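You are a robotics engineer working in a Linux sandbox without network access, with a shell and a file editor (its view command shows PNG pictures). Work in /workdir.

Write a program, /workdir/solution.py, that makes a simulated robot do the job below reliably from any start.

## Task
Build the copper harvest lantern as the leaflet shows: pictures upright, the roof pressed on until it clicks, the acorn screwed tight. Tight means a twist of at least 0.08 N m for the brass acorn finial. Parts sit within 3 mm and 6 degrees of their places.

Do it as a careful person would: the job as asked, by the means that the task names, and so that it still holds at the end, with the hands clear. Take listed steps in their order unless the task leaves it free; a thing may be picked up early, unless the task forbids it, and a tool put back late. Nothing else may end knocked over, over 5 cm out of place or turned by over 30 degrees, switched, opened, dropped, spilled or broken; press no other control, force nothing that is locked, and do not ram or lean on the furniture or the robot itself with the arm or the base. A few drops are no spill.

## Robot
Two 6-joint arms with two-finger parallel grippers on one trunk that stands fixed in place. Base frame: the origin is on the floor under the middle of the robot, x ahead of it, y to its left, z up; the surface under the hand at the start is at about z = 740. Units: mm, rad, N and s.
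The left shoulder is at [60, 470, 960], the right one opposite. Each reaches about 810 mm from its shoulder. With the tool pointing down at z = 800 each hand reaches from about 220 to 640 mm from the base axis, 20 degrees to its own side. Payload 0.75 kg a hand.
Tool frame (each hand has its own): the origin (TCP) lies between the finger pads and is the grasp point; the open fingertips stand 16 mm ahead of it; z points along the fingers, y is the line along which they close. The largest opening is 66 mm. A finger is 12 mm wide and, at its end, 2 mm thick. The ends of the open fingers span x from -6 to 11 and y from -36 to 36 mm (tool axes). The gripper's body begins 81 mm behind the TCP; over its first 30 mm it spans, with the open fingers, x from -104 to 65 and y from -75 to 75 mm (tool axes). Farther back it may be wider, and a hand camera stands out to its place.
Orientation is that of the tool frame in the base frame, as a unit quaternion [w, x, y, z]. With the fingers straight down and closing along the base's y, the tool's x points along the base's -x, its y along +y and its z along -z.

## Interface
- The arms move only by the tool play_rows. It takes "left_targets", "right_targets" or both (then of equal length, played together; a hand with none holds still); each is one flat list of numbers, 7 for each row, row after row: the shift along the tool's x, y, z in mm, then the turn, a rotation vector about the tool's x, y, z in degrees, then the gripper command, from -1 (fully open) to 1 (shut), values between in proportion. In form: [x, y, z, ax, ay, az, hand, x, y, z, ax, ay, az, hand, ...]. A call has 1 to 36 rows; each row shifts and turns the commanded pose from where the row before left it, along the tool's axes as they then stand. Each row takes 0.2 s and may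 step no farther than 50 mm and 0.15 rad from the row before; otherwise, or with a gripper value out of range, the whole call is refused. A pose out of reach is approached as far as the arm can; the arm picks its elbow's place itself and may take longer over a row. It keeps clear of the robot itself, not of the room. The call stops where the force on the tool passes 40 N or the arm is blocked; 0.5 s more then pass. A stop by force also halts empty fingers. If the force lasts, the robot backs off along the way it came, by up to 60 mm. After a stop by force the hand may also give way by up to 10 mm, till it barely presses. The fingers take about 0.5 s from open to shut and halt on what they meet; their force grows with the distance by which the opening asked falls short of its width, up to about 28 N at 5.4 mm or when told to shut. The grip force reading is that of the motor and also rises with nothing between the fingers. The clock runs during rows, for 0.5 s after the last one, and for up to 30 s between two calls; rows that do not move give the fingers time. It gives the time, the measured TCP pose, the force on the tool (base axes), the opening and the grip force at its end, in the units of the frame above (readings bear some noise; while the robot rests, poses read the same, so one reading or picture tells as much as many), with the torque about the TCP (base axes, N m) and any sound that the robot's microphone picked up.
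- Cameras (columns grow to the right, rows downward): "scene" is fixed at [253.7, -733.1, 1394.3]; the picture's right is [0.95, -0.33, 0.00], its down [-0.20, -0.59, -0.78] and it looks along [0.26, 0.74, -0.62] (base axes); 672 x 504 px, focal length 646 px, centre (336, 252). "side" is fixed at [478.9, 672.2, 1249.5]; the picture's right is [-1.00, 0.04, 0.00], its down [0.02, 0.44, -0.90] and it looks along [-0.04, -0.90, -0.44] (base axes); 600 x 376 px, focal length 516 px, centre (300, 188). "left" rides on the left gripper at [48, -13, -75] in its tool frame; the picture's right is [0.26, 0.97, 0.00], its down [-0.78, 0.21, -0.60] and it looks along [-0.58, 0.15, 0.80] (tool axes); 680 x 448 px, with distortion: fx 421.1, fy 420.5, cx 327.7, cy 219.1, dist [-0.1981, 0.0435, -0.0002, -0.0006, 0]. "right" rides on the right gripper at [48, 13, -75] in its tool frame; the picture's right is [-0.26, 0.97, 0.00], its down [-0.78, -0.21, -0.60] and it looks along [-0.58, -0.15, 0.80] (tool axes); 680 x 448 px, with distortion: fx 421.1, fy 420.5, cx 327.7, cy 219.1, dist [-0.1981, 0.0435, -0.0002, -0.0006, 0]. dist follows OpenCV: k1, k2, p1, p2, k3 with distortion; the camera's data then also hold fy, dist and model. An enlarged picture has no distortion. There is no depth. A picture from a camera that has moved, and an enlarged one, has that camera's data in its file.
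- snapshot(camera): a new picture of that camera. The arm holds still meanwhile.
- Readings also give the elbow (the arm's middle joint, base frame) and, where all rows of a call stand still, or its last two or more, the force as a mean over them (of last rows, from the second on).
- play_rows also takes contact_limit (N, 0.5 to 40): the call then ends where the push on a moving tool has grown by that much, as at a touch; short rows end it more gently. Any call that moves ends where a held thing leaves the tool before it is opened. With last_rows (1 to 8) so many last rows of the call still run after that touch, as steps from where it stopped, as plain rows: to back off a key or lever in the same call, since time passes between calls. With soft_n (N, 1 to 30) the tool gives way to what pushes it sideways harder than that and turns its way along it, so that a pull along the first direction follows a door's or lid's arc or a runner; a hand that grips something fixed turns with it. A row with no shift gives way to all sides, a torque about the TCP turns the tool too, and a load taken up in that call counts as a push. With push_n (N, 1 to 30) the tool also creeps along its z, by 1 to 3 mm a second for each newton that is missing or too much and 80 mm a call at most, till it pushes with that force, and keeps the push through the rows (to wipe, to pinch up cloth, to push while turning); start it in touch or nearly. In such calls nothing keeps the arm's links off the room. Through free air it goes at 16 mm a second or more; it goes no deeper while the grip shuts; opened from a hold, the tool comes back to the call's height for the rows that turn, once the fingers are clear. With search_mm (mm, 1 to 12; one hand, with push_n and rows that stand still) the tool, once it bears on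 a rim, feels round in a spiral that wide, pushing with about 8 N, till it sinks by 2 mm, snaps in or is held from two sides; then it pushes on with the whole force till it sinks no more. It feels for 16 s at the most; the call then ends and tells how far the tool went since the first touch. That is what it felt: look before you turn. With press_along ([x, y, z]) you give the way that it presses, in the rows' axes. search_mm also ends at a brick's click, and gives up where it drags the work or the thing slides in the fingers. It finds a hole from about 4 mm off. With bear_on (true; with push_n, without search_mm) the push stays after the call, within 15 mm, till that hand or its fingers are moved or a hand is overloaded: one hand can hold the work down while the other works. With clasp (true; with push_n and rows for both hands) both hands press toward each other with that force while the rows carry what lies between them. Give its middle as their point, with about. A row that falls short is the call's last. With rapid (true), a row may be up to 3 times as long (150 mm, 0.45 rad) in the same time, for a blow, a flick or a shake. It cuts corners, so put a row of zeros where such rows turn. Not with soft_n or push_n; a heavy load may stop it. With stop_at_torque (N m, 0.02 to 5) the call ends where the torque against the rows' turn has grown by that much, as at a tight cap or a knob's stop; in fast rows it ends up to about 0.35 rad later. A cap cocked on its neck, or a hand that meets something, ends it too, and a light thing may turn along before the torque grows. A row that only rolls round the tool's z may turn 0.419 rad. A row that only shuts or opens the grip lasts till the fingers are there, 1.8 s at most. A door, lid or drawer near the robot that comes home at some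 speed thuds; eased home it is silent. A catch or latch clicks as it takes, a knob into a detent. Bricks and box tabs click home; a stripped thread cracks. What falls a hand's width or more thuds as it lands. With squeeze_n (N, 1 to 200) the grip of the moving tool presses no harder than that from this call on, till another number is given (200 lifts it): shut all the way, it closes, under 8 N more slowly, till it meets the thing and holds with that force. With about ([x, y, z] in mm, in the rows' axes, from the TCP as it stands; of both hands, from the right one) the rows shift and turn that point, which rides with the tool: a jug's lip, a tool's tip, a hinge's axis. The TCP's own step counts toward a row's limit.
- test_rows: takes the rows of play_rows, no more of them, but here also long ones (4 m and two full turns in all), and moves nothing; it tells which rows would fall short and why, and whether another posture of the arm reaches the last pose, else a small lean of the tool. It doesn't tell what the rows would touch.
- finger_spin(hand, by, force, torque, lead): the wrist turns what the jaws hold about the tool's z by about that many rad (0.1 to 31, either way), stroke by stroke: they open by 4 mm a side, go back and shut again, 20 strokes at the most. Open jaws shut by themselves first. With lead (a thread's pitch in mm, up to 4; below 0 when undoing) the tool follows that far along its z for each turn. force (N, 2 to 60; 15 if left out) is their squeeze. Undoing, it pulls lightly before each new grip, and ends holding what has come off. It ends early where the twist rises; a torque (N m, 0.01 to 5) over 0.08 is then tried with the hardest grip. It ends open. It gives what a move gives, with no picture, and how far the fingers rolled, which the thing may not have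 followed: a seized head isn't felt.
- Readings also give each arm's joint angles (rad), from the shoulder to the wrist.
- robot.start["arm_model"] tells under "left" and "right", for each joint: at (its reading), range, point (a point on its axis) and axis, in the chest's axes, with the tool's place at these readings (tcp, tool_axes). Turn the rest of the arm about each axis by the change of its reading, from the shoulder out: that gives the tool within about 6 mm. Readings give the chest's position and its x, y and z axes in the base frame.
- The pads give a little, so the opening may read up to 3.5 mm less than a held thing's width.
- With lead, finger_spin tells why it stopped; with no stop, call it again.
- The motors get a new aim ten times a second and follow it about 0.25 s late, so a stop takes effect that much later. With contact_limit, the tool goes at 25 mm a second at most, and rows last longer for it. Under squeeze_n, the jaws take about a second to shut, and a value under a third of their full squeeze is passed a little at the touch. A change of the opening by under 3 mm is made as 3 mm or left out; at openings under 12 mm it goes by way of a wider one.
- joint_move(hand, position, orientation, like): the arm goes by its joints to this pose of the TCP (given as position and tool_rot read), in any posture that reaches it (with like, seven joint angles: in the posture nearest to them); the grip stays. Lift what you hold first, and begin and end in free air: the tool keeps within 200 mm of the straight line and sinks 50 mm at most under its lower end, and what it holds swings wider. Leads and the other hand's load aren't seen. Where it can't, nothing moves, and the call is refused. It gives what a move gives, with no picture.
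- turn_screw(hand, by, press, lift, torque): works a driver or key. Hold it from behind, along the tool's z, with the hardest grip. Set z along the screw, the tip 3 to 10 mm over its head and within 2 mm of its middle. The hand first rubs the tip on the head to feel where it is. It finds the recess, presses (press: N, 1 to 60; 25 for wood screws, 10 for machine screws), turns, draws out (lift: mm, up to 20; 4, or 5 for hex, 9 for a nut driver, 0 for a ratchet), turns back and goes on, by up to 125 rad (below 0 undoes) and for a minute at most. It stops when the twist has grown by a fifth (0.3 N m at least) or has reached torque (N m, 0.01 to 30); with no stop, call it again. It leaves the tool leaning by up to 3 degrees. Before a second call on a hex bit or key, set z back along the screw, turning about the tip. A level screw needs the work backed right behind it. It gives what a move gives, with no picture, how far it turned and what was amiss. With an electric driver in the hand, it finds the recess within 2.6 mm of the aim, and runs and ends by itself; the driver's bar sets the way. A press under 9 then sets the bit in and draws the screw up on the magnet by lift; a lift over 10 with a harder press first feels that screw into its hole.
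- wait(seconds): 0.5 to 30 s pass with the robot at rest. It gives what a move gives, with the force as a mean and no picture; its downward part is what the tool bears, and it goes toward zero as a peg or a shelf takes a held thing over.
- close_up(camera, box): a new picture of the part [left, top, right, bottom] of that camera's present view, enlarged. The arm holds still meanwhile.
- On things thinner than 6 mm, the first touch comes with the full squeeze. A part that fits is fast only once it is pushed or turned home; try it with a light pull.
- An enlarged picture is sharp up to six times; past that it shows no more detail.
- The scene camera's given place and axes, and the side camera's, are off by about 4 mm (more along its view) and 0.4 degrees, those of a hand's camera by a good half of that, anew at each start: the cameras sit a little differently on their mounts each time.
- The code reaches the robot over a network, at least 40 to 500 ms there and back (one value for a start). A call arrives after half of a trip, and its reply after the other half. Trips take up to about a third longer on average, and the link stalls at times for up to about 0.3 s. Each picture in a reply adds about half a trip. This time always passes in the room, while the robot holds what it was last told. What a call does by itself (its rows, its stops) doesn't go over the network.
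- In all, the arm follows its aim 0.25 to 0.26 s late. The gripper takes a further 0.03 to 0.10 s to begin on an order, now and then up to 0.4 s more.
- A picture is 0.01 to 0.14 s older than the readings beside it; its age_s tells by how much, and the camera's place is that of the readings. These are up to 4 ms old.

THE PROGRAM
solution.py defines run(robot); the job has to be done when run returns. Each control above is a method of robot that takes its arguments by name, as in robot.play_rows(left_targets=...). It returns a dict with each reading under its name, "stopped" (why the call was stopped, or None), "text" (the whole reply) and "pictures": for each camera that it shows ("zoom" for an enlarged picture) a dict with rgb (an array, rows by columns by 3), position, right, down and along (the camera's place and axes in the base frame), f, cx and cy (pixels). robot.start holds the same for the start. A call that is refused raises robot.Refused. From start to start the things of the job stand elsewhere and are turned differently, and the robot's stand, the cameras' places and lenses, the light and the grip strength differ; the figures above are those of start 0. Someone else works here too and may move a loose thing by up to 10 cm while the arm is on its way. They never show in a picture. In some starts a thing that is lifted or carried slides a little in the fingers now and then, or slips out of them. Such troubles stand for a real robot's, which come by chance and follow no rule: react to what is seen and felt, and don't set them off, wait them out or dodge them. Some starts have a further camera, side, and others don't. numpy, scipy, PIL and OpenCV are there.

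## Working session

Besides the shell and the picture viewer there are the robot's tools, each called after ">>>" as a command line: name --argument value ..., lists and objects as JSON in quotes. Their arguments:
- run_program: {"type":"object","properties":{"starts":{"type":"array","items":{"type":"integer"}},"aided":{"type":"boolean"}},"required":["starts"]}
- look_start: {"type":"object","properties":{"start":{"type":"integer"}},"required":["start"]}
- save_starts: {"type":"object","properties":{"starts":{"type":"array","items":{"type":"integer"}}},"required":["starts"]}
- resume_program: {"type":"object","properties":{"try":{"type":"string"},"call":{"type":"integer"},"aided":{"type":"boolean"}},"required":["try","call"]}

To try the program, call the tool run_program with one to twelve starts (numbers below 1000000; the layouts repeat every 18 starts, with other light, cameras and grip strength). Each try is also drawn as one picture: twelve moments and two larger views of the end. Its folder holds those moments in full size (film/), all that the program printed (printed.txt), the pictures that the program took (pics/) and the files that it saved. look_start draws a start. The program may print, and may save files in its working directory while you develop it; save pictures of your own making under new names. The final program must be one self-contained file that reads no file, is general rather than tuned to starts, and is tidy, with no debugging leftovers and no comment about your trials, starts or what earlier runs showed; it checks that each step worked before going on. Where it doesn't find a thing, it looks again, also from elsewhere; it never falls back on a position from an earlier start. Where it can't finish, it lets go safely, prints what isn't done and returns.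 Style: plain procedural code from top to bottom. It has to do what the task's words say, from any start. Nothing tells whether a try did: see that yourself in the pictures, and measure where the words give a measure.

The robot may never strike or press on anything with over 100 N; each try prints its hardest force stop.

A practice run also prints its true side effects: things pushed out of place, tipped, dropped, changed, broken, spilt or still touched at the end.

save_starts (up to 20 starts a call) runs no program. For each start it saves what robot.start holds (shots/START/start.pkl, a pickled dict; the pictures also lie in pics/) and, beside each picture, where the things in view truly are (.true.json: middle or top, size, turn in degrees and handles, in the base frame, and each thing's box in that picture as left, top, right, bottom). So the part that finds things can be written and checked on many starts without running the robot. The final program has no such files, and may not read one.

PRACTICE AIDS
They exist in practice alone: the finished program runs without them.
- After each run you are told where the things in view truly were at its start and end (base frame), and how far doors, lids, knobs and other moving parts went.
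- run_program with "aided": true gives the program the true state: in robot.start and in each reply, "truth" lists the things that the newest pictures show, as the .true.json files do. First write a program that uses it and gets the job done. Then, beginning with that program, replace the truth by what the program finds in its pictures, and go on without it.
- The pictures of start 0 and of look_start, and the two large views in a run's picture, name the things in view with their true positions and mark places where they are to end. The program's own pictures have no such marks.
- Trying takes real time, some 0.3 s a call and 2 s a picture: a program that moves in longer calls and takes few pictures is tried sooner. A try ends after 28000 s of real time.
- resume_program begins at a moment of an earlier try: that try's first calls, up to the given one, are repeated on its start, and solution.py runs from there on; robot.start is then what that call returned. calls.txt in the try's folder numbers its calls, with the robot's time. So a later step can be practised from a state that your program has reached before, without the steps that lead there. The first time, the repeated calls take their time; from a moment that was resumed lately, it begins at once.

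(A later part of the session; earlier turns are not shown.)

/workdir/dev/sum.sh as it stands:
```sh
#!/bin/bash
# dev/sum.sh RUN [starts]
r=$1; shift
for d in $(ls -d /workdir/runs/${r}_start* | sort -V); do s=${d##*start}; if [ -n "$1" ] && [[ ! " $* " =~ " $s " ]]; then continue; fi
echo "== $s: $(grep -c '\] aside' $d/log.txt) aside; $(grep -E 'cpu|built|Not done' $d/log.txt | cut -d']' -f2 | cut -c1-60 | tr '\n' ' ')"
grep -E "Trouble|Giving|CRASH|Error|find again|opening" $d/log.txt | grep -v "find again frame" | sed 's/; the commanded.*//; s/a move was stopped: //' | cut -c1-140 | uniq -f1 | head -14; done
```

```bash
cd /workdir; mkdir -p keep; cp -r /tmp/src_033 keep/src_033; dev/sum.sh 033; for d in runs/033_*; do echo "${d: -7} $(grep -o 'heard[^.]*' $d/calls.txt $d/log.txt -h | sort | uniq | tr '\n' ' ' | cut -c1-100) $(grep 'lantern moved' $d/log.txt | cut -d'[' -f3) $(grep -c landed $d/log.txt) $(grep started $d/log.txt | awk '{print $NF}')"; done
```

```text
== 43: 2 aside;  The lantern is built.  cpu 94 
== 46: 3 aside;  The lantern is built.  cpu 116 
[233]    find again acorn 0.89 [ 629.04 -391.71  754.29] table
== 47: 3 aside;  The lantern is built.  cpu 119 
== 51: 1 aside;  The lantern is built.  cpu 104 
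[67] Trouble: the frame is not where it was.
== 52: 3 aside;  The lantern is built.  cpu 115 
[111] Trouble: the frame is not where it was.
== 53: 3 aside;  The lantern is built.  cpu 108 
[583] Trouble: the acorn is not where it was.
[620]    find again acorn 0.95 [526.56  93.76 754.31] table
== 54: 6 aside;  The lantern is built.  cpu 130 
[488] Trouble: the roof is not where it was.
[525]    find again roof 0.98 [654.35 152.81 740.01] table
[652] Trouble: stopped in row 6 (left hand): the held thing left the tool
[691]    find again acorn 0.92 [ 446.72 -116.9   754.34] table
[740] Trouble: the left hand cannot reach that far.
== 56: 4 aside;  The lantern is built.  cpu 134 
[69] Trouble: the frame is not where it was.
[678] Trouble: stopped in row 6 (right hand): the held thing left the tool
[714]    find again acorn 0.81 [ 521.69 -347.59  754.15] table
== 57: 2 aside;  The lantern is built.  cpu 104 
== 58: 3 aside;  The lantern is built.  cpu 99 
== 59: 4 aside;  The lantern is built.  cpu 108 
== 63: 4 aside;  The lantern is built.  cpu 131 
start43 heard: snap']   -5.98  -5.31  -1.06   0.09   0.02 -22.57] 1 -1.8
start46 heard: snap']   -3.2    0.75   0.06  -0.03  -0.02 -12.38] 1 -1.0
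start47 heard: snap']   -1.74   9.02   0.02   0.04  -0.01 -19.09] 2 -1.4
start51 heard: snap']   1.52  4.87 -0.92 -0.13  0.05  2.15] 1 -0.6
start52 heard: snap']  -1.38 -2.97 -0.03 -0.01  0.01 -7.4 ] 1 -1.0
start53 heard: snap']    5.52  -5.96  -1.17  -0.36  -0.13 -46.91] 1 -0.3
start54 heard: snap']    8.5    3.44  -0.3   -0.08  -0.04 -31.55] 1 -1.0
start56 heard: snap']   3.84  3.68 -0.75  0.03 -0.18 -6.95] 1 -0.8
start57 heard: snap']   5.49 -2.45 -0.43 -0.   -0.15 -6.74] 1 -0.7
start58 heard: snap']  -0.81  4.55 -0.71 -0.06 -0.16 -5.95] 1 -1.3
start59 heard: snap']   16.18  -3.25  -0.85  -0.11  -0.15 -19.37] 1 -0.8
start63 heard: snap']  -1.22  4.53 -1.3   0.12  0.03 -6.03] 1 -1.1
```

```bash
cd /workdir && grep stroke runs/033_start53/log.txt | cut -c1-190; grep stroke runs/033_start59/log.txt | cut -c1-190 | tail -4; grep -E "^\[(7[0-9][0-9]|69[0-9])\]" runs/033_start54/log.txt | grep -v "look\|base" | cut -c1-120 | head -16; grep -E "aside|table:|find again" runs/033_start46/log.txt | head -8 | cut -c1-170;  grep -A4 "aside acorn" runs/033_start46/log.txt | head -0
```

```text
[755]    stroke 18 0.11 0.10 0.15 0.13 0.11 0.08 0.11 0.11 0.12 0.05 0.13 0.12 0.10 0.12 0.12 0.15 0.07 0.09 [ 3.06 -0.25 83.69] -0.01
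[780]    stroke 37 0.08 0.11 0.07 0.08 0.11 0.12 0.16 0.12 0.10 0.12 0.10 0.09 0.09 0.11 0.10 0.10 0.13 0.09 0.13 [ 3.1  -0.05 83.45] 0.01
[807]    stroke 55 0.12 0.13 0.09 0.09 0.11 0.09 0.10 0.11 0.12 0.13 0.12 0.11 0.10 0.08 0.09 0.11 0.08 0.09 [ 3.6  -2.92 80.69] -0.02
[837]    stroke 73 0.12 0.12 0.10 0.10 0.09 0.14 0.11 0.10 0.09 0.11 0.11 0.09 0.12 0.09 0.11 0.09 0.07 0.10 [ 2.94 -4.78 79.38] -0.02
[865]    stroke 91 0.10 0.12 0.09 0.09 0.11 0.08 0.13 0.08 0.11 0.07 0.10 0.12 0.11 0.12 0.13 0.11 0.12 0.13 [ 3.57 -5.46 79.89] 0.01
[892]    stroke 109 0.09 0.09 0.09 0.08 0.14 0.09 0.12 0.12 0.12 0.09 0.13 0.11 0.11 0.15 0.12 0.11 0.09 0.11 [ 4.88 -6.62 79.33] -0.01
[904]    stroke 115 0.10 0.13 0.17 0.24 0.24 0.48 [ 4.92 -8.18 78.07] 0.21
[770]    stroke 72 0.10 0.11 0.06 0.08 0.09 0.05 0.01 0.11 0.07 0.13 0.15 0.08 0.08 0.12 0.07 0.12 0.08 0.08 [10.36 -1.76 79.83] -0.0
[798]    stroke 90 0.09 0.09 0.13 0.10 0.10 0.07 0.08 0.10 0.09 0.13 0.10 0.10 0.13 0.08 0.06 0.12 0.09 0.13 [11.86 -1.8  79.79] 0.01
[825]    stroke 109 0.09 0.12 0.10 0.08 0.07 0.11 0.10 0.09 0.09 0.10 0.08 0.07 0.09 0.07 0.14 0.09 0.09 0.08 0.13 [12.99 -1.02 79.01] 0.01
[835]    stroke 112 0.21 0.28 0.31 [13.46 -0.47 77.24] 0.17
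[691]    find again acorn 0.92 [ 446.72 -116.9   754.34] table
[691] aside acorn right 10 10 [478.5  -94.72 754.3 ] 6.09
[709]    took 25.1 [ 0.85 -0.27  0.03  0.17  0.14  0.21] 
[714]    load [-1.11 -0.37  0.71 -0.57 -1.94  0.84] 0.85 scene 0.79 right 0.81 0.77 1.13 | 0.82 0.95
[717]    set down [-0.59 -1.06  0.07 -0.13 -0.09 -0.37]
[726] aside acorn left 44 53 [470. 100. 740.] 19.1
[740] Trouble: the left hand cannot reach that far.
[748]    table: frame 125 0.88 | holde 382 0.84 | acorn 77 0.85
[748] aside acorn right 0 0 [478.5  -94.72 754.3 ] 7.16
[770]    took 24.8 [ 0.17  1.86 -0.67 -0.24  0.15  0.13] 
[775]    load [-1.19 -0.64  1.12  0.27 -1.06 -0.01] 0.79 scene 0.71 right 0.77 0.76 1.09
[777]    set down [-1.17 -1.44  0.55  0.25 -0.24 -0.27]
[786] aside acorn left 40 57 [470. 100. 740.] 16.82
[36]    table: frame 235 0.92 | roof 307 0.98 | holde 230 0.87 | candl 168 0.85 | ring 192 0.97 | acorn 74 0.87
[36] aside candle left 10 10 [350. 190. 740.] 7.53
[74] aside acorn right 10 10 [ 632.02 -392.02  754.3 ] 27.01
[132]    table: frame 261 0.93 | roof 165 0.96 | holde 120 0.81 | candl 71 0.78 | ring 114 0.91 | acorn 36 0.72
[200]    table: frame 263 0.94 | roof 233 0.94 | holde 242 0.81 | ring 166 0.97 | acorn 23 0.17
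[233]    find again acorn 0.89 [ 629.04 -391.71  754.29] table
[294]    table: frame 264 0.94 | roof 236 0.94 | holde 207 0.78 | acorn 44 0.74
[296]    table: frame 264 0.94 | roof 235 0.95 | holde 207 0.79 | acorn 44 0.74
```

```bash
cd /workdir && wc -l src/*.py && cat dev/build.py && cat src/10_*.py src/20_*.py
```

```text
    90 src/10_geometry.py
   239 src/20_arms.py
   168 src/30_shapes.py
   404 src/40_vision.py
   177 src/50_clearance.py
   140 src/60_survey.py
   291 src/70_plans.py
   202 src/75_tracking.py
   158 src/80_handling.py
   370 src/90_job.py
  2239 total
import glob,sys
parts=[open(f).read() for f in sorted(glob.glob('/workdir/src/[0-9]*.py'))]
s=''.join(parts)
if 'final' not in sys.argv:
    extra=[open('/workdir/dev/'+a+'.py').read() for a in sys.argv[1:]]
    s='import os; os.environ["OMP_NUM_THREADS"]=os.environ["OPENBLAS_NUM_THREADS"]="1"\n'+s+''.join(extra)+open('/workdir/dev/hooks.py').read()
open('/workdir/solution.py','w').write(s); print(len(s.splitlines()),'lines')
"""Builds the copper harvest lantern: candle, berry ring, four panes, roof and acorn.

The program finds the parts by fitting their shapes to the edges in its pictures, calibrates both
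arms against those parts, and then sets each part in place while the other hand's camera watches.
Lengths are in mm and angles in rad. A pose is a 4 x 4 matrix in the base frame.
"""
from itertools import product
from types import SimpleNamespace as Record

import cv2
import numpy as np
from scipy import ndimage
from scipy.spatial import ConvexHull
from scipy.spatial.transform import Rotation

TABLE = 740.0
SIGNS = (1, -1)


class Trouble(Exception):
    """A step did not work out as planned."""


# ---------------------------------------------------------------- poses

def pose(position=(0, 0, 0), rotation=np.eye(3)):
    result = np.eye(4)
    result[:3, :3] = rotation
    result[:3, 3] = position
    return result


def shift(x=0.0, y=0.0, z=0.0):
    return pose((x, y, z))


def motion(vector):
    """The pose for three shifts and a rotation vector."""
    return pose(vector[:3], cv2.Rodrigues(np.array(vector[3:], float))[0])


def spin(x=0.0, y=0.0, z=0.0):
    return motion((0, 0, 0, x, y, z))


def inverse(a):
    return pose(-a[:3, 3] @ a[:3, :3], a[:3, :3].T)


def between(a, b):
    """The shifts and the rotation vector that lead from a to b, in the axes of a."""
    step = inverse(a) @ b
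    return np.r_[step[:3, 3], Rotation.from_matrix(step[:3, :3]).as_rotvec()]


def carry(a, points):
    return points @ a[:3, :3].T + a[:3, 3]


def length(vectors):
    return np.linalg.norm(vectors, axis=-1)


def dot(a, b):
    return (a * b).sum(-1)


def unit(vectors):
    return vectors / (length(vectors)[..., None] + 1e-12)


def heading(a):
    return np.arctan2(a[1, 0], a[0, 0])


def on_table(x, y, yaw=0.0):
    return shift(x, y, TABLE) @ spin(z=yaw)


def slopes(function, at):
    """The Jacobian of a vector function."""
    here = function(at)
    return np.array([(function(at + 1e-5 * e) - here) / 1e-5 for e in np.eye(len(at))]).T


def unknown(*sigma):
    """Numbers to be estimated, each expected within its sigma of zero."""
    return Record(sigma=np.hstack(sigma).astype(float), value=np.zeros(len(np.hstack(sigma))))


# ---------------------------------------------------------------- arms

UPPER_ARM, FOREARM, HAND, BEND = 305.85, 300.0, 199.75, 0.19595
LOWEST = np.array([-1.6, -1.3, 0.46, -2.6, 0.2, -2.98])
HIGHEST = np.array([1.9, 1.19, 2.9, 2.6, 2.15, 2.98])
EASE = np.array([0.2, 0.25, 0.55, 0.8, 0.3, 0.6])
FRICTION = np.array([5.0, 14.0, 8.0, 3.5, 2.5, 4.5]) / 1000
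JOINTS = [0, 1, 3, 4, 5, 6]
WIDEST = 66.0
HAND_TO_TOOL = spin(y=np.pi / 2)

robot = None
arms = {}
cameras = {}
things = {}
sounds = []
setbacks = []
chance = np.random.default_rng(0)


def links(arm, q):
    """The elbow, the wrist and the tool's pose at these joint readings."""
    upper = spin(z=arm.side * q[0]) @ spin(y=q[1] + BEND)
    elbow = arm.shoulder + UPPER_ARM * upper[:3, 2]
    lower = upper @ spin(y=q[2] - BEND - np.pi / 2)
    wrist = elbow + FOREARM * lower[:3, 0]
    tool = lower @ spin(x=arm.side * q[3]) @ spin(y=q[4]) @ spin(x=arm.side * q[5]) @ HAND_TO_TOOL
    tool[:3, 3] = wrist + HAND * tool[:3, 2]
    return elbow, wrist, tool


def read_joints(arm, tools):
    """The joint readings at which the robot would report a tool pose, or each of a stack of them."""
    x_axis, y_axis, z_axis, position = (tools[..., :3, k] for k in range(4))
    wrist = position - HAND * z_axis - arm.shoulder
    span = np.clip(length(wrist), 20, UPPER_ARM + FOREARM - 0.01)
    turn = np.arctan2(wrist[..., 1], wrist[..., 0])
    lean = (np.arctan2(length(wrist[..., :2]), wrist[..., 2])
            - np.arccos((UPPER_ARM ** 2 + span ** 2 - FOREARM ** 2) / (2 * UPPER_ARM * span)))
    fold = np.pi - np.arccos((UPPER_ARM ** 2 + FOREARM ** 2 - span ** 2) / (2 * UPPER_ARM * FOREARM))
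    ahead = np.stack([np.cos(turn) * np.sin(lean + fold), np.sin(turn) * np.sin(lean + fold), np.cos(lean + fold)], -1)
    aside = np.stack([-np.sin(turn), np.cos(turn), 0 * turn], -1)
    return np.stack([arm.side * turn, lean - BEND, fold + BEND,
                     arm.side * np.arctan2(dot(aside, z_axis), dot(np.cross(aside, ahead), z_axis)),
                     np.arccos(np.clip(dot(ahead, z_axis), -1, 1)),
                     arm.side * np.arctan2(dot(ahead, y_axis), -dot(ahead, x_axis))], -1)


def stand_error(arm, error):
    return pose(arm.shoulder) @ motion(error[:6]) @ pose(-arm.shoulder)


def tool_pose(arm, q=None, error=None):
    """Where the tool truly is, given the calibrated errors of the stand and the joints."""
    error = arm.error.value if error is None else error
    return stand_error(arm, error) @ links(arm, (arm.q if q is None else q) + error[6:12])[2]


def joints_for(arm, tools):
    """The joint readings at which the tool truly has each of these poses."""
    error = arm.error.value
    return read_joints(arm, inverse(stand_error(arm, error)) @ tools) - error[6:12]


def strain(q):
    """How awkward each posture is: 0 at ease, a few near a limit, infinite out of reach."""
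    room = np.minimum(q - LOWEST, HIGHEST - q)
    return np.where(room.min(-1) < 0, np.inf, (np.maximum(0, 1 - room / EASE) ** 2).sum(-1) * 3)


def take_readings(reply):
    """Notes each arm's state. The joint angles are sharpened with the finer position readings."""
    for name, arm in arms.items():
        def places(q):
            elbow, _, tool = links(arm, q)
            return np.r_[elbow, tool[:3, 3]]
        q = np.array(reply[name + "_joint angles"])[JOINTS]
        slope = slopes(places, q)
        miss = np.r_[reply[name + "_elbow"], reply[name + "_position"]] - places(q)
        arm.q = q + np.linalg.solve(slope.T @ slope + (0.1 / 0.0012) ** 2 * np.eye(6), slope.T @ miss)
        arm.opening = reply[name + "_gripper_width"]
        arm.force, arm.torque = np.array(reply[name + "_contact_force"]), np.array(reply[name + "_torque"])
        if arm.load is not None:
            arm.load.pose = tool_pose(arm) @ arm.load.held
    sounds.extend(line for line in reply["text"].splitlines() if line.startswith("heard"))
    return reply


def sag(arm, q):
    """How far each joint's command has to lie from the angle at which it is to rest."""
    elbow = UPPER_ARM * np.sin(q[1] + BEND)
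    forearm = FOREARM * np.sin(q[1] + q[2])
    return arm.bias + np.array([0, -1.8e-5 * (3 * elbow + 2 * forearm), -3.3e-5 * forearm, 0, 0, 0])


def lose_aim(arm):
    """The robot has set its command to where the tool was measured, which is only known roughly."""
    arm.aim, arm.adrift = links(arm, arm.q)[2], True


def regain_aim(arm):
    """Gives the present place as an absolute command, so that rows count from a known pose."""
    x, y, z, w = Rotation.from_matrix(arm.aim[:3, :3]).as_quat().tolist()
    try:
        take_readings(robot.joint_move(hand=arm.name, position=arm.aim[:3, 3].tolist(), orientation=[w, x, y, z],
                                       like=np.insert(arm.q, 2, 0).tolist()))
        arm.adrift = False
    except robot.Refused:
        pass


def play(arm, aims, **options):
    """Commands these tool poses, a row each."""
    rows = []
    for aim in aims:
        step = between(arm.aim, aim)
        parts = int(max(length(step[:3]) / 49, length(step[3:]) / 0.148)) + 1
        for part in range(parts, 0, -1):
            step = between(arm.aim, aim) / part
            rows.append([*step[:3], *np.degrees(step[3:]), 1 - 2 * arm.asked / WIDEST])
            arm.aim = arm.aim @ motion(step)
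    for first in range(0, len(rows), 36):
        targets = {arm.name + "_targets": np.ravel(rows[first:first + 36]).tolist()}
        reply = take_readings(robot.play_rows(**targets, **options))
        if reply["stopped"]:
            lose_aim(arm)
            break
    return reply


def follow(arm, path, free=True, **options):
    """Goes through these joint readings, leading each joint by its friction and its sag.

    At the end the lead is taken off, so that the joints stay put. In free air, what is left of
    the way improves the estimates of friction and sag.
    """
    aims, way, last = [], np.zeros(6), arm.q
    for q in path:
        moving = np.abs(q - last) > 0.0007
        way, last = np.where(moving, np.sign(q - last), way), np.where(moving, q, last)
        aims.append(links(arm, q + sag(arm, q) + way * arm.friction)[2])
    goal = path[-1]
    reply = play(arm, aims + [aims[-1], links(arm, goal + sag(arm, goal))[2]], **options)
    if free and not reply["stopped"]:
        miss = np.clip(goal - arm.q, -0.02, 0.02) * np.abs(way)
        arm.bias += 0.35 * miss
        arm.friction = np.clip(arm.friction + 0.1 * miss * way, 0.5 * FRICTION, 2 * FRICTION)
    return reply


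def shares(size):
    """The shares of a move of so many rows that are done after each row; it ends gently."""
    rows = int(np.ceil(size))
    return np.r_[np.arange(1, rows), rows - 0.35, rows] / rows if size > 0.3 else np.ones(1)


def swing(arm, a, b, pace):
    """Joint readings along the straight way in joint space, at most pace mm apart."""
    tools = [links(arm, a + (b - a) * t)[2] for t in np.linspace(0, 1, 5)]
    steps = np.array([between(p, q) for p, q in zip(tools, tools[1:])])
    size = 4 * max(length(steps[:, :3]).max(), 330 * length(steps[:, 3:]).max()) / pace
    return [a + (b - a) * t for t in shares(size)]


def line(arm, a, b, pace):
    """Joint readings along the straight way between two tool poses, or None if out of reach."""
    step = between(a, b)
    size = max(length(step[:3]), 330 * length(step[3:])) / pace
    path = joints_for(arm, np.array([a @ motion(step * t) for t in shares(size)]))
    if np.isinf(strain(path)).any() or np.abs(np.diff(path, axis=0)).max(initial=0) > 0.6:
        return None
    return list(path)


def slide(arm, goal, pace=20, **options):
    path = line(arm, tool_pose(arm), goal, pace)
    if path is None:
        raise Trouble(f"the {arm.name} hand cannot reach that far")
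    return follow(arm, path, **options)


def settle(arm, goal, within=0.6, ahead=0.0):
    """Corrects the tool until its point this far ahead of the TCP is within so many mm."""
    for _ in range(6):
        miss = between(goal @ shift(z=ahead), tool_pose(arm) @ shift(z=ahead))
        miss_in_room = goal[:3, :3] @ miss[:3]
        if max(length(miss_in_room[:2]), abs(miss_in_room[2]) / 2.5, 45 * length(miss[3:])) < within:
            break
        slide(arm, goal)


def ease_off(arm):
    """Commands the present posture, so that the hand neither pushes nor springs away."""
    return follow(arm, [arm.q], free=False)


def roll(arm, angle, pace=0.145):
    """Turns the tool about its own axis and leaves the other joints alone."""
    return play(arm, [arm.aim @ spin(z=angle * share) for share in shares(abs(angle) / pace)])


def set_jaws(arm, opening, **options):
    arm.asked = float(np.clip(opening, 0, WIDEST))
    return play(arm, [arm.aim] * 2, **options)


def pause(seconds=0.5):
    return take_readings(robot.wait(seconds=seconds))


def picture_pose(picture):
    axes = np.c_[picture["right"], picture["down"], picture["along"]]
    return pose(picture["position"], Rotation.from_matrix(axes).as_matrix())


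def meet_robot(the_robot):
    """Sets up the records of the arms and the cameras from the start readings."""
    global robot
    robot = the_robot
    for table in (arms, cameras, things, sounds):
        table.clear()
    for name, side in (("left", -1), ("right", 1)):
        error = unknown([6] * 3, [0.006] * 3, [0.015, 0.008, 0.008], [0.05] * 3, [3] * 3, [0.004] * 3)
        arms[name] = Record(name=name, side=side, shoulder=np.array([60.0, -470.0 * side, 960.0]), error=error,
                            bias=np.zeros(6), friction=FRICTION.copy(), asked=WIDEST, load=None, table=None)
    take_readings(robot.start)
    for name, picture in robot.start["pictures"].items():
        if name in arms:
            arm = cameras[name] = arms[name]
            tool = links(arm, np.array(robot.start["arm_model"][name]["at"])[JOINTS])[2]
            arm.mount = pose((47.8, 12.8 * arm.side, -75), (inverse(tool) @ picture_pose(picture))[:3, :3])
            arm.offset = pose(picture["position"] - (tool @ arm.mount)[:3, 3])
            lose_aim(arm)
        else:
            cameras[name] = Record(name=name, error=unknown([6, 6, 10], [0.008] * 3), table=None,
                                   eye=np.array(picture["position"]))
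    arms["left"].other, arms["right"].other = arms["right"], arms["left"]
```

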